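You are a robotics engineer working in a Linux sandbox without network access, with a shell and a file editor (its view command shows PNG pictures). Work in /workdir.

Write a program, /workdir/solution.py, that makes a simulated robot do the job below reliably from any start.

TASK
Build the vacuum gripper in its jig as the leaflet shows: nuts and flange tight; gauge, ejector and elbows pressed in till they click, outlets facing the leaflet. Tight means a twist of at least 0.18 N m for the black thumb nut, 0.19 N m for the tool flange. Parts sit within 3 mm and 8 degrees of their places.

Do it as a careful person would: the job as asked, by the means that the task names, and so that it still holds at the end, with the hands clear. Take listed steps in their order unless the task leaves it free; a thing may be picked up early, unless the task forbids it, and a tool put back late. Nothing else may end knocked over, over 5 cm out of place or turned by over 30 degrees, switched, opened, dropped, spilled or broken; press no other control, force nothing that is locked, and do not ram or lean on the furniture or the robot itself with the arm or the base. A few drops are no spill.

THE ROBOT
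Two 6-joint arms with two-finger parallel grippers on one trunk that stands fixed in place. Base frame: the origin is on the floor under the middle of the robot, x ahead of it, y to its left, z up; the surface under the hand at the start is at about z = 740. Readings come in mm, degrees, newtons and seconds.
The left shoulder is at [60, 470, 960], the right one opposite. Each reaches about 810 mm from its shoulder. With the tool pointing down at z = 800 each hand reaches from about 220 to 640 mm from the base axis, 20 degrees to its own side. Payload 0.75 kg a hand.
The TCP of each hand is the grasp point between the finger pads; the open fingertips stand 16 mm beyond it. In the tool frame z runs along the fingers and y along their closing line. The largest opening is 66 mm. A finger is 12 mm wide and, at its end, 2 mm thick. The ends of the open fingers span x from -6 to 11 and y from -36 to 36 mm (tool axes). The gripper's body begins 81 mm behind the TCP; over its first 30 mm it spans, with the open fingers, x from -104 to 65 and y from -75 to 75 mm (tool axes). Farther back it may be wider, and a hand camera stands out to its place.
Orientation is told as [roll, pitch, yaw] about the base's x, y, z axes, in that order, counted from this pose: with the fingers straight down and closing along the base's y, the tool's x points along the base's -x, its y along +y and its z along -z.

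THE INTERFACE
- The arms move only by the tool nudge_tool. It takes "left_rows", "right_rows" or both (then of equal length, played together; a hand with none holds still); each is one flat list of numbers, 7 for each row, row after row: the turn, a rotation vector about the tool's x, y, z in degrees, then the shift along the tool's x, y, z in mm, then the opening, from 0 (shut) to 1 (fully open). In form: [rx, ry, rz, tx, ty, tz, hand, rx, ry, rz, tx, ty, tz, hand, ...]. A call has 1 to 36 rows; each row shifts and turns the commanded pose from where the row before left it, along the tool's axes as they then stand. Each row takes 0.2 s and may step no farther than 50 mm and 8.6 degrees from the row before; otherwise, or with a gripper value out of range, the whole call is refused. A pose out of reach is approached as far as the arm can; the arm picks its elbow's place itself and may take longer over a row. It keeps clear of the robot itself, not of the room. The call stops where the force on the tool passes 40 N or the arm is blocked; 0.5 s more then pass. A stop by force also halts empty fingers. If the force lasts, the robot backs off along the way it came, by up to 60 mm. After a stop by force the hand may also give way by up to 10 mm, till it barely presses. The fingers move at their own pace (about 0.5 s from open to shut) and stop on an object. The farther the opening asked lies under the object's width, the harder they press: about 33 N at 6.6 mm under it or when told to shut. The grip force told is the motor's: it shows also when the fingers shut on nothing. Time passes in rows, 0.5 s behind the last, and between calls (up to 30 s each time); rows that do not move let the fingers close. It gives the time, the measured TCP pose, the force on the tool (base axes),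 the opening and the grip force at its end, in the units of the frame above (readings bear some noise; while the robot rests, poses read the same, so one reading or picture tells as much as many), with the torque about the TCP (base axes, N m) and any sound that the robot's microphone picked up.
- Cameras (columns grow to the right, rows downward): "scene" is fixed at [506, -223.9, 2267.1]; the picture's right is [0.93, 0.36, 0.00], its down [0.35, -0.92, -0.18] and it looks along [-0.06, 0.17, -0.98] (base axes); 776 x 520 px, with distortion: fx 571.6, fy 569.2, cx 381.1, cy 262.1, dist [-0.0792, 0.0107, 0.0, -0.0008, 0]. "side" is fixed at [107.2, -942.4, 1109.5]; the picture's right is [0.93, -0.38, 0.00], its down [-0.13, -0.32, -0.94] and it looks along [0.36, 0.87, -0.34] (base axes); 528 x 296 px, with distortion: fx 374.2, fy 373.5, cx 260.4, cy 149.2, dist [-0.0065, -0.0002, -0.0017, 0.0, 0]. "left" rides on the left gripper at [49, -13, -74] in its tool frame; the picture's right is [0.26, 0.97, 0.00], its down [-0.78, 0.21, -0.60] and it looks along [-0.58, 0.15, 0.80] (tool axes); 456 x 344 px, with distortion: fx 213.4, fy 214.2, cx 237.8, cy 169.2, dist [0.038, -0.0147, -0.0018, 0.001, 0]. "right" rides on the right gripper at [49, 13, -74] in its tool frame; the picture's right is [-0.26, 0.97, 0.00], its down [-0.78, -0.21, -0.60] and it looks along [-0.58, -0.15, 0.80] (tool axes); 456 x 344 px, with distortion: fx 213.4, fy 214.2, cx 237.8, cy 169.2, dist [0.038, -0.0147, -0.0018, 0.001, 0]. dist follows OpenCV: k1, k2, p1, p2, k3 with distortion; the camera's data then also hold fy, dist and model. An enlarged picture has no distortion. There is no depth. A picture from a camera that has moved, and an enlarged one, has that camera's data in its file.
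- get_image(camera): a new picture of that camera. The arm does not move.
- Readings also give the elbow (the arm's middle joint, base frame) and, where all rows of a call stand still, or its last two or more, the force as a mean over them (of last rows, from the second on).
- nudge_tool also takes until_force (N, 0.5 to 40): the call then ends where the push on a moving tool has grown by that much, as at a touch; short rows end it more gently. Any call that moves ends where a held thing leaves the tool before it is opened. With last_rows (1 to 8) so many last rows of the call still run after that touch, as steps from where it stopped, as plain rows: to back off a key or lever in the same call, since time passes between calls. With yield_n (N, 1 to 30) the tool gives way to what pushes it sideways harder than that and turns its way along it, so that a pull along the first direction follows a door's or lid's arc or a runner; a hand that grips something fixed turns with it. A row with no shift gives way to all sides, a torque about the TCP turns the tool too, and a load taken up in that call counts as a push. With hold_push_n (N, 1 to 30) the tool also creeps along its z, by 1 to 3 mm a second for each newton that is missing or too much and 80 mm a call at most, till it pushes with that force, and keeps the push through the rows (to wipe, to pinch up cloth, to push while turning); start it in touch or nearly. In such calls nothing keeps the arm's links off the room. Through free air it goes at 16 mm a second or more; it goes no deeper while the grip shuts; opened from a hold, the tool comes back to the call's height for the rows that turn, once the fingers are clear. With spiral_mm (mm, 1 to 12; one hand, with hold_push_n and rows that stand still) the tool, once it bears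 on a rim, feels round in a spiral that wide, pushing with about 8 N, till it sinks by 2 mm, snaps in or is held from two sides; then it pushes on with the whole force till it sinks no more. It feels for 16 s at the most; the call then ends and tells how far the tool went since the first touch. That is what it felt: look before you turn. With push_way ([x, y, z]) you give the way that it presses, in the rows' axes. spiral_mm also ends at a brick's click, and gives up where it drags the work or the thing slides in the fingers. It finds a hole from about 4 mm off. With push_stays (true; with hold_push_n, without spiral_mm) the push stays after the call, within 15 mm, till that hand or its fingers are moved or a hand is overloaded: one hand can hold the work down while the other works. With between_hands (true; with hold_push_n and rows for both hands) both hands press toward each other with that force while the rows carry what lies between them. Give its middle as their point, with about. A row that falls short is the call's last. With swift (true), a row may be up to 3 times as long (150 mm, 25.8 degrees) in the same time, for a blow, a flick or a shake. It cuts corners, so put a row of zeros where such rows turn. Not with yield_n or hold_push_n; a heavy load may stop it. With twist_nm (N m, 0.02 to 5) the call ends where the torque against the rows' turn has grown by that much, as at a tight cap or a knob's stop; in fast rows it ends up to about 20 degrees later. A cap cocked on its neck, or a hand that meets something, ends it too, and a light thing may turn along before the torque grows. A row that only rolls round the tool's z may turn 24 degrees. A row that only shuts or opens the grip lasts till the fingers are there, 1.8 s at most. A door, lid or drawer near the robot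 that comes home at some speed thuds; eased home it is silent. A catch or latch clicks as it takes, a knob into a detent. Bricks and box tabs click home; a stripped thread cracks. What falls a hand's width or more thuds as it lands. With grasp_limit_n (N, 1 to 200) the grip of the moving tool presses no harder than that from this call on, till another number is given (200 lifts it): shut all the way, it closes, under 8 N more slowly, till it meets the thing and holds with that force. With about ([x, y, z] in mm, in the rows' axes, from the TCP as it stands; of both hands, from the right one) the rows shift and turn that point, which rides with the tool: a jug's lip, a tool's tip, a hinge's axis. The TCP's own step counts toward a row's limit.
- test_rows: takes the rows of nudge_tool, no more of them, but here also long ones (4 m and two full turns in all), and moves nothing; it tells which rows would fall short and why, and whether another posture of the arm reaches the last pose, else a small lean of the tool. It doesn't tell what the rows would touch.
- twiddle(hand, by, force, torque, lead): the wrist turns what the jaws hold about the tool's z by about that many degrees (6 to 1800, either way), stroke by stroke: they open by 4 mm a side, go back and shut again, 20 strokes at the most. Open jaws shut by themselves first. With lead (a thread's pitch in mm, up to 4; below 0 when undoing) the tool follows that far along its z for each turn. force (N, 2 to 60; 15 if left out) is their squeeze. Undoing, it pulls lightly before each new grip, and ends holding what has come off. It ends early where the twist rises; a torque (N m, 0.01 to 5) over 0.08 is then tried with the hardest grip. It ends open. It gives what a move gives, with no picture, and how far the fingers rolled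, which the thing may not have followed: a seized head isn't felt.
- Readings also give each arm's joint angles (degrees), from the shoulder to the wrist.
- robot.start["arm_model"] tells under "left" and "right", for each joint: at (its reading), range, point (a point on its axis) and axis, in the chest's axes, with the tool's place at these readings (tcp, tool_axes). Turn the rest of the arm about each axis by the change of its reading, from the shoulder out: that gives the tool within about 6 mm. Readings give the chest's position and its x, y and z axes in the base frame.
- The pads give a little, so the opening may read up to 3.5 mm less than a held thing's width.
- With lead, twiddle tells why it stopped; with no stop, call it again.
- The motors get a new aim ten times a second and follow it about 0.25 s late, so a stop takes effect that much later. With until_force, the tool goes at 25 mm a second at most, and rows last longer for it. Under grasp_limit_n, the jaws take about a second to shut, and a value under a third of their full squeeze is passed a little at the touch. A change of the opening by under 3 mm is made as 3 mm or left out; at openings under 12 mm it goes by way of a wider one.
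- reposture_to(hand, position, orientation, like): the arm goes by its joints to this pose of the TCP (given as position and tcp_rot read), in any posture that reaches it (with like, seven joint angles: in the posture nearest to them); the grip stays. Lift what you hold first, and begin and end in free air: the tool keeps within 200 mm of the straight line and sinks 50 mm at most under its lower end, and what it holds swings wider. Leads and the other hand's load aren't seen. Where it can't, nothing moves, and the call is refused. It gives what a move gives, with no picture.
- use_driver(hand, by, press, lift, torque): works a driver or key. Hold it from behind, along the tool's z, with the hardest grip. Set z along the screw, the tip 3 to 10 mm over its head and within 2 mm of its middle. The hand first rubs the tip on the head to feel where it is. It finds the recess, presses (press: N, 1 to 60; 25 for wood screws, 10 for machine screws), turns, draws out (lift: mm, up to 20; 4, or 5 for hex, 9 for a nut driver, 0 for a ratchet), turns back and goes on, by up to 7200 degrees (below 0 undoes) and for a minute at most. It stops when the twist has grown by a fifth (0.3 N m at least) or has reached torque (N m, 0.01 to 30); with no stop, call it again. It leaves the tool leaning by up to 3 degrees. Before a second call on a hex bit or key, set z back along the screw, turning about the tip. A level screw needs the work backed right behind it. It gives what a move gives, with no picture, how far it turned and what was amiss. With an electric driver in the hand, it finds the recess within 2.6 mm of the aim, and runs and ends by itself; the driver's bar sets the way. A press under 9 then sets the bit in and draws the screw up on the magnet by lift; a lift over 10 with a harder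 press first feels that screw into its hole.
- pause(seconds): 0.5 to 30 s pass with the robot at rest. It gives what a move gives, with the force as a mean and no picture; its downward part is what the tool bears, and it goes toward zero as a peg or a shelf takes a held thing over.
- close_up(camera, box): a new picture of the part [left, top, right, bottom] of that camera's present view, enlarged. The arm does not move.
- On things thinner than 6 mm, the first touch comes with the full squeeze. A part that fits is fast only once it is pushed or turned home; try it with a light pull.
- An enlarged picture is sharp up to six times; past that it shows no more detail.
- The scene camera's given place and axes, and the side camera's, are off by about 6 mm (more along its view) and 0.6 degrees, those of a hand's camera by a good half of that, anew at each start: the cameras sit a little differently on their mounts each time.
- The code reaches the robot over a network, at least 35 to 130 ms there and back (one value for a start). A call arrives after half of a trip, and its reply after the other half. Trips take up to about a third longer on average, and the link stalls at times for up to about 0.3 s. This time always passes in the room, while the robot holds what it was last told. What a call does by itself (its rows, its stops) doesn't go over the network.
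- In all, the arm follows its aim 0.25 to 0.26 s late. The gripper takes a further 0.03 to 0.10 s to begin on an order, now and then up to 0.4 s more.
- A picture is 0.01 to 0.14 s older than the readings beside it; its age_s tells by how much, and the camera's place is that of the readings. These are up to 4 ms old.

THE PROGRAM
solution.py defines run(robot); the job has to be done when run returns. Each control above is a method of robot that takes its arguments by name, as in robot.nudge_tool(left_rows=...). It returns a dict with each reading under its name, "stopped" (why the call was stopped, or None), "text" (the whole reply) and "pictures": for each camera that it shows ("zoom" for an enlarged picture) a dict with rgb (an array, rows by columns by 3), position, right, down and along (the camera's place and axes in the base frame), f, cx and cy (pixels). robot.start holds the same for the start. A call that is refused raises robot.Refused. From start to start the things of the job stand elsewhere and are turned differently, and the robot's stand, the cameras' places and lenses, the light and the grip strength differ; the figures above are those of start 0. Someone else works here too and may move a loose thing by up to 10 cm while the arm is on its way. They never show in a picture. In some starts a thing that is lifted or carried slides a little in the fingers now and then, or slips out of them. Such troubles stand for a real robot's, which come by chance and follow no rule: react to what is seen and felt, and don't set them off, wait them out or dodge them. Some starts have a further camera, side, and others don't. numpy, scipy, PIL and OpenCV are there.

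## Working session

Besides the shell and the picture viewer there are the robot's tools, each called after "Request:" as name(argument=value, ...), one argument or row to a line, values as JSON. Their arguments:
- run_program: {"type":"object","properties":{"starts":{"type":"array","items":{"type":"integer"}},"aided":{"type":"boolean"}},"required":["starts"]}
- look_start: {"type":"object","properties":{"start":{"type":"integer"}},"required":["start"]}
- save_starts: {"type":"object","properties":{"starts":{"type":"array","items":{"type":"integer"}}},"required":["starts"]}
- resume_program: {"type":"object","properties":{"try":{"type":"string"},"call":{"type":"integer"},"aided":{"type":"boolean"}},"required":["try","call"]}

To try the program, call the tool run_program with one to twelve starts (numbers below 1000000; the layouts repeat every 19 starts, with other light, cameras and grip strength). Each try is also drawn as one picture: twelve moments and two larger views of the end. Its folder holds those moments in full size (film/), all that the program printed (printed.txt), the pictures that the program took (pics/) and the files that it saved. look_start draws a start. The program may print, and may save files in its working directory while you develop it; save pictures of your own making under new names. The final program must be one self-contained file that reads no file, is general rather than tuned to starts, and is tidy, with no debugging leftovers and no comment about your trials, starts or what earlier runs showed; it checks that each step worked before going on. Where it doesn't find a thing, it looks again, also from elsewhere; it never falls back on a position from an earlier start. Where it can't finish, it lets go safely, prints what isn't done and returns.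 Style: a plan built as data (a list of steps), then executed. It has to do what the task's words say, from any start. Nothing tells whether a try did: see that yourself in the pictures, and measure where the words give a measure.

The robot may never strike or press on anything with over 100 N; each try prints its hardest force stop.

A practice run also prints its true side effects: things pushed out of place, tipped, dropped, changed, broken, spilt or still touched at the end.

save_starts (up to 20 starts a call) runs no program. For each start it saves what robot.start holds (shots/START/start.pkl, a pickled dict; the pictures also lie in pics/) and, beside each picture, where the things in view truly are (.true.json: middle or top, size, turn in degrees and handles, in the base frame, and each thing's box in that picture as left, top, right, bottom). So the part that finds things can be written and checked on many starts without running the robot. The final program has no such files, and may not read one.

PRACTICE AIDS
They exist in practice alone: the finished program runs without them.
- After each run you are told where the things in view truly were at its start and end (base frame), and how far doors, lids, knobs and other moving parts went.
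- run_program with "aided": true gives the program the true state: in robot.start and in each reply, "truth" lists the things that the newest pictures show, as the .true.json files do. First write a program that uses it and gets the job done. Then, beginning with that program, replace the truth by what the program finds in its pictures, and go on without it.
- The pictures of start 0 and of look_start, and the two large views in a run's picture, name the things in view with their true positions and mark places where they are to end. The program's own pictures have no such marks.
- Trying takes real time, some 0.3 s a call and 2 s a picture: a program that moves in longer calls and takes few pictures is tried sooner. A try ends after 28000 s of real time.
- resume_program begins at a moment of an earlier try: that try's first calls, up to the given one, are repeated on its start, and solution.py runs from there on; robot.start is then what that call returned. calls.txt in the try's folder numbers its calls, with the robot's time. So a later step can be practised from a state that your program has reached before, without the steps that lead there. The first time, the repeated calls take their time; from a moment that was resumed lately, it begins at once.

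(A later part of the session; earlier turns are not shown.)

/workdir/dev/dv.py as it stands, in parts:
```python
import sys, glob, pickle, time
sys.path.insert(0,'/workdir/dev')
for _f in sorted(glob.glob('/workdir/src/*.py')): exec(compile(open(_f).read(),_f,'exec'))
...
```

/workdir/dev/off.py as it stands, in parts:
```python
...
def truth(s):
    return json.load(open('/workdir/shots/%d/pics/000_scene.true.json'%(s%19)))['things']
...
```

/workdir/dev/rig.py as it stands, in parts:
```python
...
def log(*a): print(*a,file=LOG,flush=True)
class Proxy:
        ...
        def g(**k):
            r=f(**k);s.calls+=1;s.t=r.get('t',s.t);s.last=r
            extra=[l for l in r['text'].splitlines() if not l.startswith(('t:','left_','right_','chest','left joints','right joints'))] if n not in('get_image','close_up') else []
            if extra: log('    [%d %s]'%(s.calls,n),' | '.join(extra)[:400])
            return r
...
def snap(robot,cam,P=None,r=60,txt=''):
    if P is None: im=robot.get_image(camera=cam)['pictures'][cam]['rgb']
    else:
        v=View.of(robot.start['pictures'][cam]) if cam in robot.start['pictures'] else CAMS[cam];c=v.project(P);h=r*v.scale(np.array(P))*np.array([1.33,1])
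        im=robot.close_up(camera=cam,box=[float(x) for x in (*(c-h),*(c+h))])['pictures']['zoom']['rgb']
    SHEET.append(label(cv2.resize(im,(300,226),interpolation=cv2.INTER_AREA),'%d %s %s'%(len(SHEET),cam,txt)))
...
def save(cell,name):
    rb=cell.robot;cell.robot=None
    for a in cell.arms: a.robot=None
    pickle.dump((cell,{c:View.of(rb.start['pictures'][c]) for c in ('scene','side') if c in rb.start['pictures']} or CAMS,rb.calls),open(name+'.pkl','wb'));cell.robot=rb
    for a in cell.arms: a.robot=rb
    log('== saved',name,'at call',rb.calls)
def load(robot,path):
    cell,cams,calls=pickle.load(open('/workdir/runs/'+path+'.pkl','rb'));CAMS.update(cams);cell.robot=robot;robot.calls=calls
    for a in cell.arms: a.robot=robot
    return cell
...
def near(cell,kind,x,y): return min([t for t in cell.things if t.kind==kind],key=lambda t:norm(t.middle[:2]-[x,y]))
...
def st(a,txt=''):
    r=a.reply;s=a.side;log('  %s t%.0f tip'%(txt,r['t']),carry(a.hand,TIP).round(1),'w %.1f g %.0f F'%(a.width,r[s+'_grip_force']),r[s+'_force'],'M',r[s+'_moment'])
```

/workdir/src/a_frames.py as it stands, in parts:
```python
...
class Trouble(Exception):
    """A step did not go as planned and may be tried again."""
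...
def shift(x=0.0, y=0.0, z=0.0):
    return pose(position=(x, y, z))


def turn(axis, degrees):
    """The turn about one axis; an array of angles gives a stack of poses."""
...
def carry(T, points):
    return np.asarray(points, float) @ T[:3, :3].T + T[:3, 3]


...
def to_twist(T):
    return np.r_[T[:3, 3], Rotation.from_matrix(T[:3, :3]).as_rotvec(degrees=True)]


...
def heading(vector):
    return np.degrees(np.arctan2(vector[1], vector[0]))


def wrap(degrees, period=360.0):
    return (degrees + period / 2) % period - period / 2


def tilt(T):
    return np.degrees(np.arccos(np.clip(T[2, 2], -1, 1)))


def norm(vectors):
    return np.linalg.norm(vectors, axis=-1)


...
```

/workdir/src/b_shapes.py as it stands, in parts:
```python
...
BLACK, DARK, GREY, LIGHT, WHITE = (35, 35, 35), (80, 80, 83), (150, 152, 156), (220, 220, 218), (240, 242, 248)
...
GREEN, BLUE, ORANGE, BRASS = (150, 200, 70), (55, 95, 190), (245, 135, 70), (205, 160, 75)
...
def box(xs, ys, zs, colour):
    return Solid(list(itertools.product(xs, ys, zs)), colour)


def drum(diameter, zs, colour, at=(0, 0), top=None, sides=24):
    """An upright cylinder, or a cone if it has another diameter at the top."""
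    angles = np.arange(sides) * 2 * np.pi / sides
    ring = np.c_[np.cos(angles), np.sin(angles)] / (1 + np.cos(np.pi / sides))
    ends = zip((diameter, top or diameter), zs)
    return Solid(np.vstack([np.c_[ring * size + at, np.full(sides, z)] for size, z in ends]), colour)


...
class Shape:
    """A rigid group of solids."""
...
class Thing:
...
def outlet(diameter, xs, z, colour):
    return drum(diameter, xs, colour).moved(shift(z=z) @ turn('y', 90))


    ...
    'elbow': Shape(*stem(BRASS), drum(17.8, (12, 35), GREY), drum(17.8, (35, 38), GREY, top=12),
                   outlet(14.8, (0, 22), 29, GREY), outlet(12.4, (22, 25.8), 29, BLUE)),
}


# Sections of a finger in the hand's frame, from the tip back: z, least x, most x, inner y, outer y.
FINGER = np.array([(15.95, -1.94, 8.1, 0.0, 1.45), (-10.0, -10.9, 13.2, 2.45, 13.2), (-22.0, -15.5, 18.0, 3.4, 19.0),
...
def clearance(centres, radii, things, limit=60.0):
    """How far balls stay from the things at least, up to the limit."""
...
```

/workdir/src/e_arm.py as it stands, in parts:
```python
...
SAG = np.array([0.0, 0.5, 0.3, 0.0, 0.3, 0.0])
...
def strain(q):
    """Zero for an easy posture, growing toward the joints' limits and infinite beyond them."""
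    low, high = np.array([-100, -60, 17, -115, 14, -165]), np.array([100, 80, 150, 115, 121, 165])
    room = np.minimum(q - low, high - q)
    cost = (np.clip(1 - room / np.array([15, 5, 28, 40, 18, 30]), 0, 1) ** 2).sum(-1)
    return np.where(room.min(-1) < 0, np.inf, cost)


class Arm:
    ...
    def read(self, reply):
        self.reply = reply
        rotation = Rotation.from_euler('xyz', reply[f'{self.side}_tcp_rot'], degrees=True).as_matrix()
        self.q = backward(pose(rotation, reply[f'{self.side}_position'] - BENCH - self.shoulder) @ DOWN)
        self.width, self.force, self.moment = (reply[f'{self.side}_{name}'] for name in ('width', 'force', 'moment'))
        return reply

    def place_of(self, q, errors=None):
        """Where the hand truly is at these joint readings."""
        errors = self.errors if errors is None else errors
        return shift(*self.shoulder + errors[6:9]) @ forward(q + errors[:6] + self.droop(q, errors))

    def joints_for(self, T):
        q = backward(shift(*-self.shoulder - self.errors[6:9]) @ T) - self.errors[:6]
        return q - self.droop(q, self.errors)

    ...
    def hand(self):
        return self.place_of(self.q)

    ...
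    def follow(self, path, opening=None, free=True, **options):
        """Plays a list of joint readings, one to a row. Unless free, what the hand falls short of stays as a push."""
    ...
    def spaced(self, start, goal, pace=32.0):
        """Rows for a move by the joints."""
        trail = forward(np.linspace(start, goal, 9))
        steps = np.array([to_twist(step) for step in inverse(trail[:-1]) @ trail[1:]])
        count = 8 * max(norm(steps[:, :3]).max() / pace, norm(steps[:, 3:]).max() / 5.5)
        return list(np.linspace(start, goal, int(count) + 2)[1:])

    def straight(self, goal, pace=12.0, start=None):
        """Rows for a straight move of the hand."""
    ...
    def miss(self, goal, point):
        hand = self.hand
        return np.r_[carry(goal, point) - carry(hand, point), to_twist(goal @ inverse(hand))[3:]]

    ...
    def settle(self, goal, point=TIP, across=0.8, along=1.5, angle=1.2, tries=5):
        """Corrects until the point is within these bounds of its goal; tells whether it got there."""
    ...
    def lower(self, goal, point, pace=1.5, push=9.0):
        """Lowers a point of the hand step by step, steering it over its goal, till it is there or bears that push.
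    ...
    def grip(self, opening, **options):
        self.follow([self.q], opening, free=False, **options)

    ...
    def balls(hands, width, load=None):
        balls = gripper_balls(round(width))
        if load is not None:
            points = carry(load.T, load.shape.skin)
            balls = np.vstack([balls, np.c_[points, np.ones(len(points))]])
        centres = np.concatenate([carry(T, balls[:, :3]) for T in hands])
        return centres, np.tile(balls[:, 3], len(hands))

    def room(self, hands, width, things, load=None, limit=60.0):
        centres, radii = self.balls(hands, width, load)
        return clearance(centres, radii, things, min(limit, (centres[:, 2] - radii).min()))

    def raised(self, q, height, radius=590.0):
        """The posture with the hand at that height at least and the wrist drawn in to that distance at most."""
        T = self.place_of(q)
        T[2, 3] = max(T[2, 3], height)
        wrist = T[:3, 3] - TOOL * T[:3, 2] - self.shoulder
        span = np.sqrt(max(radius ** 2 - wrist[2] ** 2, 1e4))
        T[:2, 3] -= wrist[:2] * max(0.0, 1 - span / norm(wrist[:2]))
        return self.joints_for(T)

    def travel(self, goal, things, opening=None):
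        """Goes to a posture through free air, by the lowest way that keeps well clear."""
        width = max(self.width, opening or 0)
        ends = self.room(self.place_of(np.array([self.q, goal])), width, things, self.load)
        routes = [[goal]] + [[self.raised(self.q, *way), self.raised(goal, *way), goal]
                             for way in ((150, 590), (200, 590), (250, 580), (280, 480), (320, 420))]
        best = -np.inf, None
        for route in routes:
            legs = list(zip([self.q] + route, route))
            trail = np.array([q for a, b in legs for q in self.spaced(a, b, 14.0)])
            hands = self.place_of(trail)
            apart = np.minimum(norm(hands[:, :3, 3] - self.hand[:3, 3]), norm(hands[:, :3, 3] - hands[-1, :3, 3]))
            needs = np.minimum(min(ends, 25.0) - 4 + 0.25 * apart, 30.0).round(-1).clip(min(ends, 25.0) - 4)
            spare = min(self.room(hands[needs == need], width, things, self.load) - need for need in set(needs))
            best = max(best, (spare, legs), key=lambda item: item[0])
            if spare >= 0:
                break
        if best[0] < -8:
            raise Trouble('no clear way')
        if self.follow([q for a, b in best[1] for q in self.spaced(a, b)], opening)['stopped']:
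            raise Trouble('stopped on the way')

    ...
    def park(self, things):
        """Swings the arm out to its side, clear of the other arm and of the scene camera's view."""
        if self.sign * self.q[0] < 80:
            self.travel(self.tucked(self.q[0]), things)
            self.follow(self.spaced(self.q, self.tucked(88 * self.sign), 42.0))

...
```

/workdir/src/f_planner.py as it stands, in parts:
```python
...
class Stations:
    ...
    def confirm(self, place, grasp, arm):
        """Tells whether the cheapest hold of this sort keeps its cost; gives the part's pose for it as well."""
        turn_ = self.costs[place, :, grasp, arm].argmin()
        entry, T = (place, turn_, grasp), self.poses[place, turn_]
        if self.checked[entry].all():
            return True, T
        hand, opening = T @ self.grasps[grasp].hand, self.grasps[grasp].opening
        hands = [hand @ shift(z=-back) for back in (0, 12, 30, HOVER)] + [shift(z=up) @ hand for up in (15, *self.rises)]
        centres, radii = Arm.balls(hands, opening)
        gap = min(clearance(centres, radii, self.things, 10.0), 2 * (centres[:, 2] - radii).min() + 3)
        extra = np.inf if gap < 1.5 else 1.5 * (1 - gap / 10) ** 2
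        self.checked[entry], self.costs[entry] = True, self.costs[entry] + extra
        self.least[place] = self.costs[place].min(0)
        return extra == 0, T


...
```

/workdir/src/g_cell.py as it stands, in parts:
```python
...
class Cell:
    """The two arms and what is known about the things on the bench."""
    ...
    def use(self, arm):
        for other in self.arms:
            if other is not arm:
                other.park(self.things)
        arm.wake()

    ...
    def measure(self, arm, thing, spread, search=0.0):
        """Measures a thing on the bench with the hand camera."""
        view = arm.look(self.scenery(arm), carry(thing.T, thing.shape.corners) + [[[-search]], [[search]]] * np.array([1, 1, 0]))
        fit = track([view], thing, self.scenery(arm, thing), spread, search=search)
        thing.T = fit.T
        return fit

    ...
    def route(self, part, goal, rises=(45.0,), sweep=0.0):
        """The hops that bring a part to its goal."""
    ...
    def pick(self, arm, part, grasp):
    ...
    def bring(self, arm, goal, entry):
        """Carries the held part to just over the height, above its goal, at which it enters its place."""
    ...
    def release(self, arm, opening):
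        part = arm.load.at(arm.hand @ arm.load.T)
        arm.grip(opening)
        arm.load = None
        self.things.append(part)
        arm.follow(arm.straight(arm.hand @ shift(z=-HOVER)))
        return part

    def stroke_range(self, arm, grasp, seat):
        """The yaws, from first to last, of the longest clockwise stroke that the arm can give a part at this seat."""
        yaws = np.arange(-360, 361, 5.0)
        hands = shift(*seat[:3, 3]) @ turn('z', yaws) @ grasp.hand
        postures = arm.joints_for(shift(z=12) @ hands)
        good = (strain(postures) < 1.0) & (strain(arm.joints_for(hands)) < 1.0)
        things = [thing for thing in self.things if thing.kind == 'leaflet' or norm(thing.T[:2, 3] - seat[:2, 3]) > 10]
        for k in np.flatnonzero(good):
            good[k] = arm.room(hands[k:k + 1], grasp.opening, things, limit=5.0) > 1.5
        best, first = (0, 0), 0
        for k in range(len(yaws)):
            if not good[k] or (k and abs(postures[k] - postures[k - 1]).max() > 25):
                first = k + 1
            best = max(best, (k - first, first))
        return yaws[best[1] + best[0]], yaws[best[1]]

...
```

View /tmp/mos8.png

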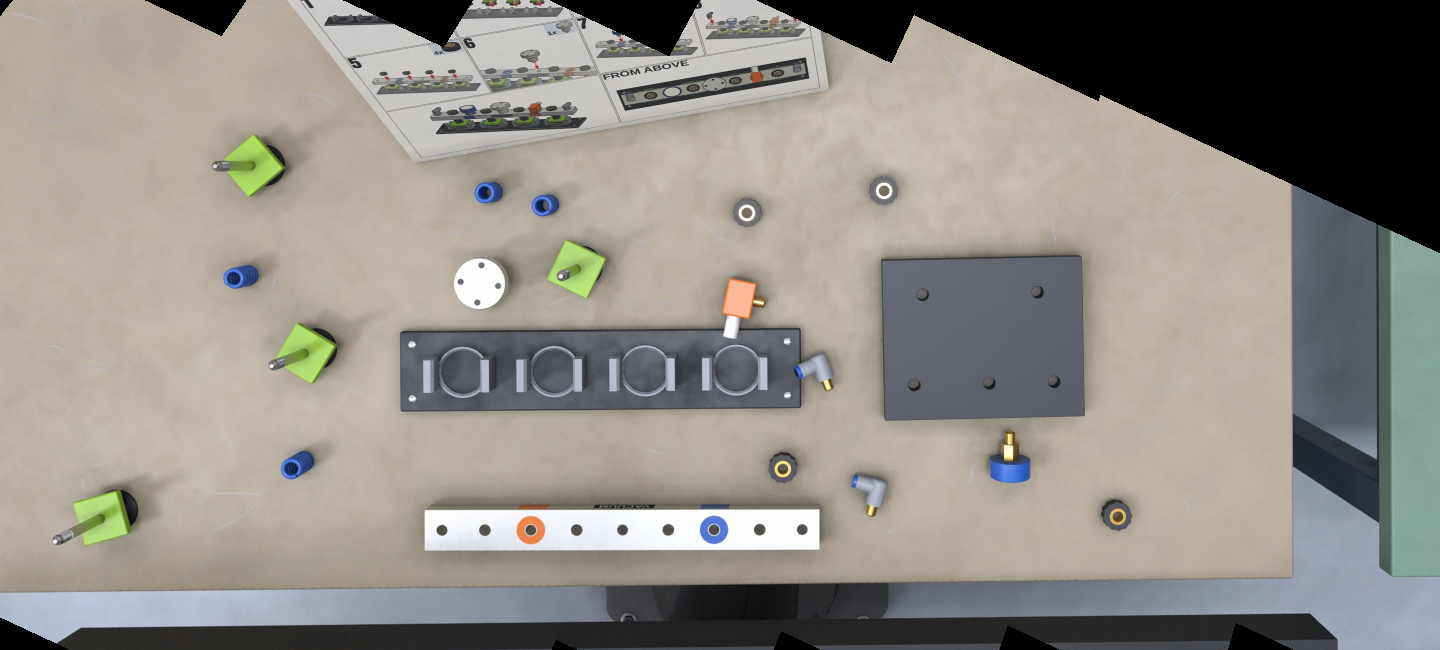

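```bash
cd /workdir; cat > solution.py <<'EOF'
import sys; sys.path.insert(0,'/workdir/dev')
from rig import *
import re
@guarded
def run(robot):
    cell=Cell(robot);a=cell.arms[1];cell.arms[0].park([])
    a.follow(a.spaced(a.q,a.joints_for(shift(400,-200,150)@DOWN)))
    H=a.hand;out=[]
    def row(A,B):
        t=to_twist(inverse(A)@B);return [float(v) for v in (*t[3:],*t[:3],0.6)]
    for y in (-60,-250):
      for z in (20,60,110):
        for yaw,lean in ((0,0),(0,-22),(90,0),(150,0),(0,25),(45,0),(150,22)):
            R=turn('z',yaw)@turn('y',lean)@DOWN
            A=shift(400,y,z)@R;rows=row(H,A);P=A
            for x in list(range(330,100,-7))[:34]:
                B=shift(x,y,z)@R;rows+=row(P,B);P=B
            r=robot._r.test_rows(right_rows=rows)
            out.append((y,z,yaw,lean,r['text']));log(y,z,yaw,lean,r['text'][:300].replace('\n',' | '))
    pickle.dump(out,open('body.pkl','wb'))
    log(r.keys(), r['text'])
EOF
```

```text
(no output)
```

Request:
run_program(
  starts=[0],
)

```text
start 0: the program ran to its end; ended at 13 s after 45 calls; force stops 0; side effects: none; picture: runs/024_start0/film.png
truly, at the start (base frame, mm): suction plunger middle [691.0, 283.0, 788.0], turned -151.0 degrees; blue spring middle [530.0, 293.0, 756.0], turned -170.0 degrees; suction plunger middle [437.0, 322.0, 788.0], turned 93.0 degrees; blue spring middle [430.0, 544.0, 756.0], turned 105.0 degrees; suction plunger middle [317.0, 191.0, 788.0], turned 164.0 degrees; blue spring middle [313.0, 358.0, 756.0], turned 104.0 degrees; suction plunger middle [258.0, 477.0, 788.0], turned -143.0 degrees; blue spring middle [539.0, 496.0, 756.0], turned -169.0 degrees; vacuum bar middle [542.0, 51.0, 750.0], turned -87.0 degrees; black thumb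 nut middle [603.0, -385.0, 747.0], turned -18.0 degrees; black thumb nut middle [546.0, -385.0, 747.0], turned -170.0 degrees; black thumb nut middle [238.0, -98.0, 747.0], turned -14.0 degrees; black thumb nut middle [329.0, -146.0, 747.0], turned 163.0 degrees; tool flange middle [323.0, 95.0, 766.0], turned 61.0 degrees; vacuum gauge middle [261.0, -397.0, 763.0], turned 18.0 degrees; vacuum ejector middle [485.0, -184.0, 750.0], turned -41.0 degrees
truly, at the end (base frame, mm): suction plunger middle [691.0, 283.0, 788.0], turned -151.0 degrees; blue spring middle [530.0, 293.0, 756.0], turned -170.0 degrees; suction plunger middle [437.0, 322.0, 788.0], turned 93.0 degrees; blue spring middle [430.0, 544.0, 756.0], turned 105.0 degrees; suction plunger middle [317.0, 191.0, 788.0], turned 164.0 degrees; blue spring middle [313.0, 358.0, 756.0], turned 104.0 degrees; suction plunger middle [258.0, 477.0, 788.0], turned -143.0 degrees; blue spring middle [539.0, 496.0, 756.0], turned -169.0 degrees; vacuum bar middle [542.0, 51.0, 750.0], turned -87.0 degrees; black thumb nut middle [603.0, -385.0, 747.0], turned -18.0 degrees; black thumb nut middle [546.0, -385.0, 747.0], turned -170.0 degrees; black thumb nut middle [238.0, -98.0, 747.0], turned -14.0 degrees; black thumb nut middle [329.0, -146.0, 747.0], turned 163.0 degrees; tool flange middle [323.0, 95.0, 766.0], turned 61.0 degrees; vacuum gauge middle [261.0, -397.0, 763.0], turned 18.0 degrees; vacuum ejector middle [485.0, -184.0, 750.0], turned -41.0 degrees
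```

```bash
cd /workdir; cut -c1-260 runs/024_start0/out.txt | head -48
```

```text
-60 20 0 0 right hand would fall short: row 21, 22, 23, 24, 25, 26, 27, 28, 29, 30, 31, 32, 33, 34 (row 21: the arm would meet the robot's body; short by 4.0 mm and 0.0 degrees; no clear posture reaches the last pose from here)
-60 20 0 -22 right hand would fall short: row 12, 13, 14, 15, 16, 17, 18, 19, 20, 21, 22, 23, 24, 25, 26, 27, 28, 29, 30, 31, 32, 33, 34 (row 12: the arm would meet the robot's body; short by 3.0 mm and 0.0 degrees; no clear posture reaches the last pose from 
-60 20 90 0 right hand would fall short: row 17, 18, 19, 20, 21, 22, 23, 24, 25, 26, 27, 28, 29, 30, 31, 32, 33, 34 (row 17: the arm would meet the robot's body; short by 7.0 mm and 0.0 degrees; no clear posture reaches the last pose from here)
-60 20 150 0 right hand would fall short: row 18, 19, 20, 21, 22, 23, 24, 25, 26, 27, 28, 29, 30, 31, 32, 33, 34 (row 18: the arm would meet the robot's body; short by 8.0 mm and 0.0 degrees; no clear posture reaches the last pose from here)
-60 20 0 25 right hand would fall short: row 24, 25, 26, 27, 28, 29, 30, 31, 32, 33, 34 (row 24: the arm would meet the robot's body; short by 6.0 mm and 0.0 degrees; no clear posture reaches the last pose from here)
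-60 20 45 0 right hand would fall short: row 17, 18, 19, 20, 21, 22, 23, 24, 25, 26, 27, 28, 29, 30, 31, 32, 33, 34 (row 17: the arm would meet the robot's body; short by 7.0 mm and 0.0 degrees; no clear posture reaches the last pose from here)
-60 20 150 22 right hand would fall short: row 6, 7, 8, 9, 10, 11, 12, 13, 14, 15, 16, 17, 18, 19, 20, 21, 22, 23, 24, 25, 26, 27, 28, 29, 30, 31, 32, 33, 34 (row 6: the arm would meet the robot's body; short by 5.0 mm and 0.0 degrees; no clear posture reaches
-60 60 0 0 right hand would fall short: row 23, 24, 25, 26, 27, 28, 29, 30, 31, 32, 33, 34 (row 23: the arm would meet the robot's body; short by 5.0 mm and 0.0 degrees; no clear posture reaches the last pose from here)
-60 60 0 -22 right hand would fall short: row 21, 22, 23, 24, 25, 26, 27, 28, 29, 30, 31, 32, 33, 34 (row 21: the arm would meet the robot's body; short by 8.0 mm and 0.0 degrees; no clear posture reaches the last pose from here)
-60 60 90 0 right hand would fall short: row 18, 19, 20, 21, 22, 23, 24, 25, 26, 27, 28, 29, 30, 31, 32, 33, 34 (row 18: the arm would meet the robot's body; short by 7.0 mm and 0.0 degrees; no clear posture reaches the last pose from here)
-60 60 150 0 right hand would fall short: row 19, 20, 21, 22, 23, 24, 25, 26, 27, 28, 29, 30, 31, 32, 33, 34 (row 19: the arm would meet the robot's body; short by 3.0 mm and 0.0 degrees; no clear posture reaches the last pose from here)
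-60 60 0 25 right hand would fall short: row 24, 25, 26, 27, 28, 29, 30, 31, 32, 33, 34 (row 24: the arm would meet the robot's body; short by 10.0 mm and 0.0 degrees; no clear posture reaches the last pose from here)
-60 60 45 0 right hand would fall short: row 19, 20, 21, 22, 23, 24, 25, 26, 27, 28, 29, 30, 31, 32, 33, 34 (row 19: the arm would meet the robot's body; short by 9.0 mm and 0.0 degrees; no clear posture reaches the last pose from here)
-60 60 150 22 right hand would fall short: row 17, 18, 19, 20, 21, 22, 23, 24, 25, 26, 27, 28, 29, 30, 31, 32, 33, 34 (row 17: the arm would meet the robot's body; short by 5.0 mm and 0.0 degrees; no clear posture reaches the last pose from here)
-60 110 0 0 every row is in reach
-60 110 0 -22 every row is in reach
-60 110 90 0 every row is in reach
-60 110 150 0 every row is in reach
-60 110 0 25 every row is in reach
-60 110 45 0 every row is in reach
-60 110 150 22 every row is in reach
-250 20 0 0 right hand would fall short: row 18, 19, 20, 21, 22, 23, 24, 25, 26, 27, 28, 29, 30, 31, 32, 33, 34 (row 18: the arm would meet the robot's body; short by 10.0 mm and 0.0 degrees; no clear posture reaches the last pose from here)
-250 20 0 -22 right hand would fall short: row 13, 14, 15, 16, 17, 18, 19, 20, 21, 22, 23, 24, 25, 26, 27, 28, 29, 30, 31, 32, 33, 34 (row 13: the arm would meet the robot's body; short by 9.0 mm and 0.0 degrees; no clear posture reaches the last pose from her
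-250 20 90 0 right hand would fall short: row 17, 18, 19, 20, 21, 22, 23, 24, 25, 26, 27, 28, 29, 30, 31, 32, 33, 34 (row 17: the arm would meet the robot's body; short by 7.0 mm and 0.0 degrees; no clear posture reaches the last pose from here)
-250 20 150 0 right hand would fall short: row 18, 19, 20, 21, 22, 23, 24, 25, 26, 27, 28, 29, 30, 31, 32, 33, 34 (row 18: the arm would meet the robot's body; short by 7.0 mm and 0.0 degrees; no clear posture reaches the last pose from here)
-250 20 0 25 right hand would fall short: row 24, 25, 26, 27, 28, 29, 30, 31, 32, 33, 34 (row 24: the arm would meet the robot's body; short by 4.0 mm and 0.0 degrees; no clear posture reaches the last pose from here)
-250 20 45 0 right hand would fall short: row 17, 18, 19, 20, 21, 22, 23, 24, 25, 26, 27, 28, 29, 30, 31, 32, 33, 34 (row 17: the arm would meet the robot's body; short by 6.0 mm and 0.0 degrees; no clear posture reaches the last pose from here)
-250 20 150 22 right hand would fall short: row 6, 7, 8, 9, 10, 11, 12, 13, 14, 15, 16, 17, 18, 19, 20, 21, 22, 23, 24, 25, 26, 27, 28, 29, 30, 31, 32, 33, 34 (row 6: the arm would meet the robot's body; short by 8.0 mm and 0.0 degrees; no clear posture reache
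-250 60 0 0 right hand would fall short: row 23, 24, 25, 26, 27, 28, 29, 30, 31, 32, 33, 34 (row 23: the arm would meet the robot's body; short by 7.0 mm and 0.0 degrees; no clear posture reaches the last pose from here)
-250 60 0 -22 right hand would fall short: row 20, 21, 22, 23, 24, 25, 26, 27, 28, 29, 30, 31, 32, 33, 34 (row 20: the arm would meet the robot's body; short by 8.0 mm and 0.0 degrees; no clear posture reaches the last pose from here)
-250 60 90 0 right hand would fall short: row 18, 19, 20, 21, 22, 23, 24, 25, 26, 27, 28, 29, 30, 31, 32, 33, 34 (row 18: the arm would meet the robot's body; short by 9.0 mm and 0.0 degrees; no clear posture reaches the last pose from here)
-250 60 150 0 right hand would fall short: row 19, 20, 21, 22, 23, 24, 25, 26, 27, 28, 29, 30, 31, 32, 33, 34 (row 19: the arm would meet the robot's body; short by 5.0 mm and 0.0 degrees; no clear posture reaches the last pose from here)
-250 60 0 25 right hand would fall short: row 23, 24, 25, 26, 27, 28, 29, 30, 31, 32, 33, 34 (row 23: the arm would meet the robot's body; short by 4.0 mm and 0.0 degrees; no clear posture reaches the last pose from here)
-250 60 45 0 right hand would fall short: row 18, 19, 20, 21, 22, 23, 24, 25, 26, 27, 28, 29, 30, 31, 32, 33, 34 (row 18: the arm would meet the robot's body; short by 4.0 mm and 0.0 degrees; no clear posture reaches the last pose from here)
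-250 60 150 22 right hand would fall short: row 17, 18, 19, 20, 21, 22, 23, 24, 25, 26, 27, 28, 29, 30, 31, 32, 33, 34 (row 17: the arm would meet the robot's body; short by 8.0 mm and 0.0 degrees; no clear posture reaches the last pose from here)
-250 110 0 0 right hand would fall short: row 31, 32, 33, 34 (row 31: the arm would meet the robot's body; short by 5.0 mm and 0.0 degrees; no clear posture reaches the last pose from here)
-250 110 0 -22 right hand would fall short: row 25, 26, 27, 28, 29, 30, 31, 32, 33, 34 (row 25: the arm would meet the robot's body; short by 5.0 mm and 0.0 degrees; no clear posture reaches the last pose from here)
-250 110 90 0 right hand would fall short: row 31, 32, 33, 34 (row 31: the arm would meet the robot's body; short by 5.0 mm and 0.0 degrees; no clear posture reaches the last pose from here)
-250 110 150 0 right hand would fall short: row 31, 32, 33, 34 (row 31: the arm would meet the robot's body; short by 9.0 mm and 0.0 degrees; no clear posture reaches the last pose from here)
-250 110 0 25 right hand would fall short: row 28, 29, 30, 31, 32, 33, 34 (row 28: the arm would meet the robot's body; short by 3.0 mm and 0.0 degrees; no clear posture reaches the last pose from here; it does with the tool turned by [0.0, 30.0, 1.0] degrees 
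-250 110 45 0 every row is in reach
-250 110 150 22 right hand would fall short: row 34 (row 34: the arm would meet the robot's body; short by 10.0 mm and 0.0 degrees; another posture of the arm reaches the last pose)
dict_keys(['stopped', 'text', 'right hand would fall short', 'pictures']) right hand would fall short: row 34 (row 34: the arm would meet the robot's body; short by 10.0 mm and 0.0 degrees; another posture of the arm reaches the last pose)
```

```bash
cd /workdir; cat > /tmp/body.py <<'EOF'
import sys;sys.path.insert(0,'/workdir/dev')
from off import *
import re
D=[]
for y,z,yaw,lean,t in pickle.load(open('runs/024_start0/body.pkl','rb')):
    m=re.search(r'\(row (\d+):.*?short by ([\d.]+)',t)
    x=330-7*(int(m[1])-2)+float(m[2]) if m else None
    D.append((y,z,yaw,lean,x))
for x0,z0 in ((175,95),(185,100),(190,110),(180,120),(170,105)):
    body=Thing('b',Shape(box((-200,x0),(-700,700),(40,z0),DARK)),np.eye(4))
    out=[]
    for y,z,yaw,lean,x in D:
        H=shift(x or 100,y,z)@turn('z',yaw)@turn('y',lean)@DOWN
        c,r=Arm.balls([H],40);out.append(clearance(c,r,[body]))
    print(x0,z0);print(np.array(out).reshape(6,7).round(0))
print(np.array([d[4] or 0 for d in D]).reshape(6,7))
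EOF
python3 /tmp/body.py
```

```text
175 95
[[-15.  -3.  -6.  -6.  -3.  -6.  -6.]
 [-10.  -8.   4.  -1.  -3.  -1.  -0.]
 [ -1.  -3.  -1.  -1.  -0.  -1.  -0.]
 [-13.  -4.  -6.  -6.  -5.  -6.  -3.]
 [-10.  -4.   6.   1.  -2.   1.   1.]
 [ -1.  -3.  -1.  -1.  -0.  -1.  -0.]]
185 100
[[-20. -13. -11. -11. -13. -14. -16.]
 [-16. -18.  -5. -11. -12. -11. -10.]
 [ -6.  -8.  -6.  -6.  -5.  -6.  -5.]
 [-20. -14. -11. -11. -15. -15. -13.]
 [-15. -11.  -3.  -9. -11.  -9.  -7.]
 [ -6.  -8.  -6.  -6.  -5.  -6.  -5.]]
190 110
[[-30. -18. -21. -21. -18. -21. -21.]
 [-25. -23. -11. -16. -16. -16. -15.]
 [-16. -18. -16. -16. -15. -16. -15.]
 [-28. -19. -21. -21. -20. -21. -18.]
 [-25. -19.  -9. -14. -15. -14. -14.]
 [-16. -18. -16. -16. -15. -16. -15.]]
180 120
[[-40.  -8. -27. -21. -26. -16. -11.]
 [-18. -24.  -1.  -6.  -8.  -6. -24.]
 [-26. -28. -26. -26. -25. -26. -25.]
 [-18.  -9. -27. -22. -26. -17.  -8.]
 [-16. -24.   1.  -4.  -7.  -4. -24.]
 [-26. -16. -26. -26. -25. -26. -25.]]
170 105
[[-25.   2. -16. -11. -11.  -6.  -1.]
 [ -8.  -9.   9.   4.   2.   4.  -9.]
 [-11. -13. -11. -11. -10. -11. -10.]
 [ -8.   1. -16. -12. -11.  -7.   2.]
 [ -6.  -9.  11.   6.   3.   6.  -9.]
 [-11.  -3. -11. -11. -10. -11. -10.]]
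[[201. 263. 232. 226. 182. 232. 307.]
 [188. 205. 225. 214. 186. 220. 230.]
 [  0.   0.   0.   0.   0.   0.   0.]
 [228. 262. 232. 225. 180. 231. 310.]
 [190. 212. 227. 216. 187. 222. 233.]
 [132. 174. 132. 136. 151.   0. 116.]]
```

```bash
cd /workdir; cat > /tmp/nearp.py <<'EOF'
import sys;sys.path.insert(0,'/workdir/dev')
from off import *
for s in range(19):
    T=truth(s);print(s,[(t['name'].split()[-1],t['centre'][:2]) for t in T if t['centre'][0]<262 or min(norm(np.array(t['centre'][:2])-[60,y]) for y in(-470,470))<215])
EOF
python3 /tmp/nearp.py; grep -h "^left \|^right " runs/01[5-7]_start0/out.txt | head; for s in 0 21 43; do grep -h "left\|right" runs/010_start$s/out.txt 2>/dev/null| head -4; done
```

```text
0 [('plunger', [258.0, 477.0]), ('nut', [238.0, -98.0]), ('gauge', [261.0, -397.0])]
1 [('nut', [252.0, -350.0]), ('flange', [248.0, -158.0])]
2 [('spring', [254.0, 299.0]), ('nut', [241.0, -65.0])]
3 [('nut', [245.0, -321.0])]
4 [('nut', [255.0, -308.0]), ('nut', [260.0, -399.0])]
5 [('plunger', [260.0, 464.0]), ('spring', [243.0, 625.0]), ('nut', [209.0, -87.0]), ('nut', [203.0, -254.0]), ('flange', [225.0, 137.0]), ('ejector', [232.0, 18.0])]
6 []
7 [('nut', [246.0, -53.0]), ('gauge', [252.0, -321.0])]
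8 []
9 []
10 [('spring', [227.0, 216.0]), ('spring', [243.0, 329.0]), ('nut', [226.0, -364.0]), ('flange', [253.0, -294.0]), ('ejector', [242.0, -56.0])]
11 []
12 [('nut', [252.0, -409.0]), ('gauge', [259.0, -232.0])]
13 []
14 [('nut', [245.0, -67.0])]
15 []
16 [('spring', [260.0, 60.0]), ('ejector', [243.0, -93.0])]
17 [('spring', [229.0, -13.0]), ('plunger', [242.0, 163.0]), ('nut', [227.0, -237.0]), ('flange', [254.0, -315.0]), ('gauge', [215.0, -150.0]), ('ejector', [238.0, -502.0])]
18 [('spring', [244.0, 144.0]), ('nut', [247.0, -494.0]), ('nut', [251.0, -331.0])]
left 11 [-1.46  0.21 -0.5   4.48  0.33  0.81  0.52  3.47 -1.7   4.33  2.2   8.72 -0.18  0.57  0.49  0.07 -0.01]
right 11 [-0.49 -0.64 -0.28  0.68  0.96  0.49  1.04  8.96 -3.92 -0.46  1.13  4.26 -0.15 -0.38 -0.17  0.05  0.34]
left 0 q err [-1.1 -0.3  0.4 -0.2  0.5 -0.4] share 0.78 n 149
left 1 q err [ 0.3 -0.3  0.2  0.3  0.2 -0.1] share 0.83 n 217
left 2 q err [ 0.1  0.2  0.7 -0.3 -0.6  0.6] share 0.85 n 288
left 3 q err [ 0.1  1.9 -3.5 -0.1  1.8  0.5] share 0.72 n 290
left 0 q err [-0.8 -0.2  0.1  0.8  0.4 -0.4] share 0.71 n 179
left 1 q err [ 0.4 -0.4  0.4 -0.1 -0.2  0.7] share 0.84 n 245
left 2 q err [-0.1  0.6 -0.6 -0.2  0.5 -1. ] share 0.80 n 251
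left 3 q err [-0.2 -0.6  1.2  0.1 -1.1 -0.3] share 0.83 n 185
left 0 q err [-1.2  0.1  0.5  0.2  0.5 -0.5] share 0.24 n 136
left 1 q err [ 0.2 -0.2  0.5  0.4 -0.7 -0.1] share 0.81 n 253
left 2 q err [-0.1  0.2 -1.1 -0.1  0.9 -0.1] share 0.90 n 152
left 3 q err [ 0.8 -0.3 -0.6  0.1  1.   0.4] share 0.69 n 223
```

```bash
cd /workdir
python3 - <<'EOF'
import re
p='/workdir/src/b_shapes.py';s=open(p).read()
s=s.replace("""                   outlet(14.8, (0, 22), 29, GREY), outlet(12.4, (22, 25.8), 29, BLUE)),
}

""","""                   outlet(14.8, (0, 22), 29, GREY), outlet(12.4, (22, 25.8), 29, BLUE)),
}
BODY = Thing('robot', Shape(box((-200, 175), (-640, 640), (0, 94), BLACK),
                            *(drum(180, (94, 260), BLACK, (60, y), sides=12) for y in (-470, 470))), np.eye(4))
""")
open(p,'w').write(s)
p='/workdir/src/e_arm.py';s=open(p).read()
s=s.replace("""    def raised(self,""","""    def body_room(self, postures, width):
        \"\"\"The gap to the robot's body: the true one or the one that its controller reckons with, whichever is less.\"\"\"
        hands = np.concatenate([self.place_of(postures), self.place_of(postures - SAG, np.zeros(17))])
        hands = hands[hands[:, 0, 3] < 400]
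        return clearance(*self.balls(hands, width), [BODY], 30.0) if len(hands) else 30.0

    def raised(self,""")
s=s.replace("""        width = max(self.width, opening or 0)
        ends = self.room(self.place_of(np.array([self.q, goal])), width, things, self.load)
""","""        if strain(goal) == np.inf:
            raise Trouble('out of reach')
        width = max(self.width, opening or 0)
        ends = self.room(self.place_of(np.array([self.q, goal])), width, things, self.load)
        ends_body = min(self.body_room(np.array([self.q, goal]), width), 20.0)
""")
s=s.replace("""            best = max(best, (spare, legs), key=lambda item: item[0])
""","""            spare = min(spare, self.body_room(trail, width) - ends_body + 2)
            best = max(best, (spare, legs), key=lambda item: item[0])
""")
s=s.replace("""        self.width, self.force, self.moment = (reply[f'{self.side}_{name}'] for name in ('width', 'force', 'moment'))
""","""        self.width, self.force, self.moment = (reply[f'{self.side}_{name}'] for name in ('width', 'force', 'moment'))
        self.short = 'out of reach' in reply['text']
""")
open(p,'w').write(s)
p='/workdir/src/f_planner.py';s=open(p).read()
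s=s.replace("""        extra = np.inf if gap < 1.5 else 1.5 * (1 - gap / 10) ** 2
        self.checked[entry], self.costs[entry] = True, self.costs[entry] + extra
        self.least[place] = self.costs[place].min(0)
        return extra == 0, T
""","""        gaps = np.array([min(gap, 3 + arm.body_room(arm.joints_for(np.array(hands)), opening) / 2) for arm in self.arms])
        extra = np.where(gaps < 1.5, np.inf, 1.5 * (1 - gaps / 10) ** 2)
        self.checked[entry], self.costs[entry] = True, self.costs[entry] + extra
        self.least[place] = self.costs[place].min(0)
        return extra[arm] == 0, T
""")
open(p,'w').write(s)
EOF
grep -n "for arm in self.arms" src/f_planner.py
```

```text
102:        gaps = np.array([min(gap, 3 + arm.body_room(arm.joints_for(np.array(hands)), opening) / 2) for arm in self.arms])
```

```bash
cd /workdir; python3 - <<'EOF'
p='/workdir/src/g_cell.py';s=open(p).read()
i=s.index("    def stroke_range(")
s=s[:i]+'''    def stroke_range(self, arm, grasp, part):
        """The yaws, from first to last, of the longest clockwise stroke that the arm can give a part."""
        yaws = np.arange(-360, 361, 5.0)
        hands = shift(*part.T[:3, 3]) @ turn('z', yaws) @ grasp.hand
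        postures = arm.joints_for(shift(z=12) @ hands)
        good = (strain(postures) < 1.0) & (strain(arm.joints_for(shift(z=-10) @ hands)) < 1.0)
        things = [thing for thing in self.things if norm(thing.T[:2, 3] - part.T[:2, 3]) > 10 and thing is not self.bar]
        for k in np.flatnonzero(good):
            good[k] = arm.room(hands[k:k + 1], grasp.opening, things, limit=5.0) > 2
        best, first = (0, 0), 0
        for k in range(len(yaws)):
            if not good[k]:
                first = k + 1
            elif k and abs(postures[k] - postures[k - 1]).max() > 25:
                first = k
            best = max(best, (k - first, first))
        return yaws[best[1] + best[0]], yaws[best[1]]

    def screw(self, arm, grasp, seat, height, yaws):
        """Screws a part, which stands that high over its seat, home and tight, stroke by stroke."""
        centre = carry(inverse(grasp.hand), [0, 0, carry(grasp.hand, TIP)[2]])
        hand_at = lambda yaw, rise: shift(*seat[:3, 3] + rise * UP) @ turn('z', yaw) @ grasp.hand
        yaw_now = lambda near: near + wrap(heading((arm.hand @ inverse(grasp.hand))[:, 0]) - near)
        upright = grasp.hand[2, 2] < -0.999
        twist = lambda: arm.moment[2]

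        def swing(start, end, rises, **options):
            steps = np.linspace(0, 1, int(abs(end - start) / (7.5 if upright else 5.0)) + 2)
            if upright:
                return arm.follow([arm.q + [0, 0, 0, 0, 0, (start - end) * s] for s in steps[1:]], free=False, **options)
            path = arm.joints_for(np.array([hand_at(start + (end - start) * s, rises(s)) for s in steps[1:]]))
            return arm.follow(list(path), **options)

        first, last = yaws
        total, rise = 0.0, height
        while total < 3300:
            arm.lower(hand_at(first, rise + 0.5), centre, 3.0)
            arm.settle(hand_at(first, rise), centre, across=1.0, along=1.7, angle=2.0)
            arm.grip(0)
            LOG_('   regrip w %.1f' % arm.width, arm.miss(hand_at(first, rise), centre), arm.force, arm.moment)
            yaw = start = yaw_now(first)
            while yaw > last + 6:
                stopped = swing(yaw, last, lambda s: rise, twist_nm=0.12)['stopped']
                yaw = yaw_now((yaw + last) / 2)
                LOG_('stroke', round(total + start - yaw), arm.miss(hand_at(yaw, rise), centre), arm.force, arm.moment)
                for _ in range(8 if stopped else 0):
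                    swing(yaw, yaw - 3, lambda s: rise)
                    yaw = yaw_now(yaw)
                    LOG_('   small %.1f' % yaw, arm.miss(hand_at(yaw, rise), centre), arm.force, arm.moment)
                    if twist() > 0.4:
                        return total + start - yaw
            total += start - yaw
            rise = max(height - total * PITCH / 360, 0)
            arm.grip(grasp.opening)
            swing(yaw, first, lambda s: rise + 5 * min(4 * s, 1))
        return total


PITCH = 1.5
LOG_ = print
'''
open(p,'w').write(s)
EOF
cat > solution.py <<'EOF'
import sys; sys.path.insert(0,'/workdir/dev')
from rig import *
dv.LOG_=log
def move(cell,p,goal,entry,stop=0):
    hops,cost=cell.route(p,goal);log('route',p.kind,cost,[(h.arm.side,round(180-tilt(h.start@h.grasp.hand)),round(180-tilt(h.end@h.grasp.hand)),h.end[:3,3].round()) for h in hops])
    for h in hops:
        a=h.arm;p.T=h.start if h is hops[0] else shift(*p.T[:3,3]-h.start[:3,3])@h.start
        cell.pick(a,p,h.grasp);log('  in hand w',a.width,to_twist(h.grasp.hand@a.load.T))
        H,pt=cell.bring(a,h.end,entry if h.last else 0);left=a.lower(shift(z=stop*h.last)@H,pt,2.);st(a,'lowered %.1f'%left)
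        p=cell.release(a,h.grasp.opening)
    return p
def tighten(cell,p,seat,a,g,h0):
    cell.use(a);yaws=cell.stroke_range(a,g,p);log('yaws',yaws)
    H=shift(*p.T[:3,3])@turn('z',yaws[0])@g.hand
    a.travel(a.joints_for(H@shift(z=-55)),cell.things,g.opening)
    p.T=shift(z=h0)@seat;cell.measure(a,p,(3,3,2,1,1,.01),5);log('off seat',p.T[:3,3]-seat[:3,3])
    seat=shift(*p.T[:2,3],seat[2,3]);a.follow(a.straight(shift(z=h0+8)@seat@turn('z',yaws[0])@g.hand))
    tot=cell.screw(a,g,seat,h0,yaws);log('total',tot);a.grip(g.opening);a.follow(a.straight(a.hand@shift(z=-55)))
    p.T=seat;cell.measure(a,p,(1,1,4,1,1,.01),4);snap(cell.robot,'side',seat[:3,3],30)
@guarded
def run(robot):
    cell=load(robot,'022_start0/n1');B=cell.bar.T;a=cell.arms[1]
    cell.things.append(a.load.at(B@shift(0,-135,20)));a.load=None
    cell.things+=[Thing('ejector',SHAPES['ejector'],shift(465.75,-187.1,10)@turn('z',-32.7)@turn('x',-90))]
    G=KINDS['nut'].grasps
    p=move(cell,near(cell,'nut',238,-98),B@shift(0,-45,20),17,9);snap(robot,'side',p.T[:3,3],30);save(cell,'a')
    tighten(cell,p,B@shift(0,-45,20),a,G[4] if G[4].hand[0,2]>0 else G[3],9);save(cell,'b')
    p=move(cell,near(cell,'flange',238,-98),B@shift(0,0,8),12,0);snap(robot,'side',p.T[:3,3]+[0,0,25],40);save(cell,'c')
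    tighten(cell,p,B@shift(0,0,8),cell.arms[0],KINDS['flange'].grasps[0],9);save(cell,'d')
EOF
```

```text
(no output)
```

Request:
resume_program(
  try="022_start0",
  call=507,
)

```text
start 0: the program ran to its end; ended at 682 s after 31 calls; force stops 0; side effects: none; picture: runs/025_start0/film.png
truly, at the start (base frame, mm): suction plunger middle [691.0, 283.0, 788.0], turned -151.0 degrees; blue spring middle [530.0, 293.0, 756.0], turned -170.0 degrees; suction plunger middle [437.0, 322.0, 788.0], turned 93.0 degrees; blue spring middle [430.0, 544.0, 756.0], turned 105.0 degrees; suction plunger middle [317.0, 191.0, 788.0], turned 164.0 degrees; blue spring middle [313.0, 358.0, 756.0], turned 104.0 degrees; suction plunger middle [258.0, 477.0, 788.0], turned -143.0 degrees; blue spring middle [539.0, 496.0, 756.0], turned -169.0 degrees; vacuum bar middle [542.0, 51.0, 750.0], turned -87.0 degrees; black thumb nut middle [603.0, -385.0, 747.0], turned -18.0 degrees; black thumb nut middle [546.0, -385.0, 747.0], turned -170.0 degrees; black thumb nut middle [238.0, -98.0, 747.0], turned -14.0 degrees; black thumb nut middle [329.0, -146.0, 747.0], turned 163.0 degrees; tool flange middle [323.0, 95.0, 766.0], turned 61.0 degrees; vacuum gauge middle [261.0, -397.0, 763.0], turned 18.0 degrees; vacuum ejector middle [485.0, -184.0, 750.0], turned -41.0 degrees
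truly, at the end (base frame, mm): suction plunger middle [419.0, 5.0, 796.0], turned 90.0 degrees; blue spring middle [420.0, 186.0, 792.0], turned 23.0 degrees; suction plunger middle [421.0, 185.0, 796.0], turned 89.0 degrees; blue spring middle [421.0, 96.0, 792.0], turned 66.0 degrees; suction plunger middle [420.0, 95.0, 796.0], turned 180.0 degrees; blue spring middle [419.0, 5.0, 792.0], turned -174.0 degrees; suction plunger middle [420.0, -86.0, 797.0], turned -2.0 degrees; blue spring middle [420.0, -85.0, 792.0], turned -98.0 degrees; vacuum bar middle [420.0, 49.0, 818.0], turned -90.0 degrees; black thumb nut middle [603.0, -385.0, 747.0], turned -18.0 degrees; black thumb nut middle [546.0, -385.0, 747.0], turned -170.0 degrees; black thumb nut middle [419.0, 5.0, 844.0], turned -151.0 degrees; black thumb nut middle [420.0, -86.0, 835.0], turned -61.0 degrees; tool flange middle [323.0, 95.0, 766.0], turned 61.0 degrees; vacuum gauge middle [261.0, -397.0, 763.0], turned 18.0 degrees; vacuum ejector middle [485.0, -184.0, 750.0], turned -41.0 degrees
EXC
```

```bash
cd /workdir; cut -c1-250 runs/025_start0/out.txt
```

```text
route nut 0.33704106224093233 [('right', 12, 11, array([422.,  11.,  89.]))]
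  #0 track nut share 0.78 n 316 moved [ 0.6  1.1  0.1 -0.   0.1 -2.6]
  #1 track nut share 0.75 n 296 moved [-1.2  0.1 -0.9  1.4  1.   0.9]
  in hand w 26.1 [ 1.6  -0.27 -0.37 -1.48 -1.27  0.88]
  #2 track nut share 0.77 n 296 moved [-0.1 -0.  -0.1 -0.1  0.2  0.9]
  lowered -0.4 t679 tip [421.    9.9 104.8] w 26.1 g 33 F [-8.4, -9.7, 1.1] M [0.1, -0.11, 0.09]
== saved a at call 538
yaws (np.float64(135.0), np.float64(-30.0))
Traceback (most recent call last):
  File "/workdir/dev/rig.py", line 44, in run
    try: f(Proxy(robot))
         ~^^^^^^^^^^^^^^
  File "solution.py", line 27, in run
    tighten(cell,p,B@shift(0,-45,20),a,G[4] if G[4].hand[0,2]>0 else G[3],9);save(cell,'b')
    ~~~~~~~^^^^^^^^^^^^^^^^^^^^^^^^^^^^^^^^^^^^^^^^^^^^^^^^^^^^^^^^^^^^^^^^^
  File "solution.py", line 15, in tighten
    a.travel(a.joints_for(H@shift(z=-55)),cell.things,g.opening)
    ~~~~~~~~^^^^^^^^^^^^^^^^^^^^^^^^^^^^^^^^^^^^^^^^^^^^^^^^^^^^
  File "/workdir/src/e_arm.py", line 208, in travel
    raise Trouble('out of reach')
dv.Trouble: out of reach
```

```bash
cd /workdir; python3 - <<'EOF'
p='/workdir/src/g_cell.py';s=open(p).read()
s=s.replace("""        total, rise = 0.0, height
        while total < 3300:
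""","""        total, rise, yaw = 0.0, height, yaw_now((first + last) / 2)
        while total < 3300:
            swing(yaw, first, lambda s: rise + 5 * min(4 * s + (total == 0), 1))
""")
s=s.replace("""            arm.grip(grasp.opening)
            swing(yaw, first, lambda s: rise + 5 * min(4 * s, 1))
""","""            arm.grip(grasp.opening)
""")
open(p,'w').write(s)
p='/workdir/solution.py';s=open(p).read()
s=s.replace("""    H=shift(*p.T[:3,3])@turn('z',yaws[0])@g.hand
""","""    Y=np.arange(yaws[1],yaws[0]+1,5);y0=Y[(strain(a.joints_for(shift(*p.T[:3,3])@turn('z',Y)@g.hand@shift(z=-55)))-Y/1000).argmin()]
    H=shift(*p.T[:3,3])@turn('z',y0)@g.hand
""").replace("seat@turn('z',yaws[0])@g.hand","seat@turn('z',y0)@g.hand")
i=s.index("    cell=load");j=s.index("    tighten(cell,p,B@shift(0,-45")
s=s[:i]+"    cell=load(robot,'025_start0/a');B=cell.bar.T;a=cell.arms[1];G=KINDS['nut'].grasps;p=near(cell,'nut',420,10)\n"+s[j:]
open(p,'w').write(s)
EOF
```

```text
(no output)
```

Request:
resume_program(
  try="025_start0",
  call=538,
)

```text
start 0: the program ran to its end; ended at 1145 s after 214 calls; force stops 0; side effects: tool flange is still touched; picture: runs/026_start0/film.png
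truly, at the start (base frame, mm): suction plunger middle [691.0, 283.0, 788.0], turned -151.0 degrees; blue spring middle [530.0, 293.0, 756.0], turned -170.0 degrees; suction plunger middle [437.0, 322.0, 788.0], turned 93.0 degrees; blue spring middle [430.0, 544.0, 756.0], turned 105.0 degrees; suction plunger middle [317.0, 191.0, 788.0], turned 164.0 degrees; blue spring middle [313.0, 358.0, 756.0], turned 104.0 degrees; suction plunger middle [258.0, 477.0, 788.0], turned -143.0 degrees; blue spring middle [539.0, 496.0, 756.0], turned -169.0 degrees; vacuum bar middle [542.0, 51.0, 750.0], turned -87.0 degrees; black thumb nut middle [603.0, -385.0, 747.0], turned -18.0 degrees; black thumb nut middle [546.0, -385.0, 747.0], turned -170.0 degrees; black thumb nut middle [238.0, -98.0, 747.0], turned -14.0 degrees; black thumb nut middle [329.0, -146.0, 747.0], turned 163.0 degrees; tool flange middle [323.0, 95.0, 766.0], turned 61.0 degrees; vacuum gauge middle [261.0, -397.0, 763.0], turned 18.0 degrees; vacuum ejector middle [485.0, -184.0, 750.0], turned -41.0 degrees
truly, at the end (base frame, mm): suction plunger middle [420.0, 5.0, 797.0], turned 88.0 degrees; blue spring middle [420.0, 186.0, 792.0], turned 23.0 degrees; suction plunger middle [420.0, 186.0, 797.0], turned 89.0 degrees; blue spring middle [421.0, 95.0, 792.0], turned 66.0 degrees; suction plunger middle [420.0, 95.0, 797.0], turned -180.0 degrees; blue spring middle [419.0, 5.0, 792.0], turned -177.0 degrees; suction plunger middle [420.0, -86.0, 797.0], turned -1.0 degrees; blue spring middle [420.0, -85.0, 792.0], turned -98.0 degrees; vacuum bar middle [421.0, 49.0, 818.0], turned -90.0 degrees; black thumb nut middle [603.0, -385.0, 747.0], turned -18.0 degrees; black thumb nut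 middle [546.0, -385.0, 747.0], turned -170.0 degrees; black thumb nut middle [421.0, 5.0, 835.0], turned 174.0 degrees; black thumb nut middle [421.0, -86.0, 835.0], turned -60.0 degrees; tool flange middle [421.0, 49.0, 846.0], turned 71.0 degrees; vacuum gauge middle [261.0, -397.0, 763.0], turned 18.0 degrees; vacuum ejector middle [485.0, -184.0, 750.0], turned -41.0 degrees
EXC
```

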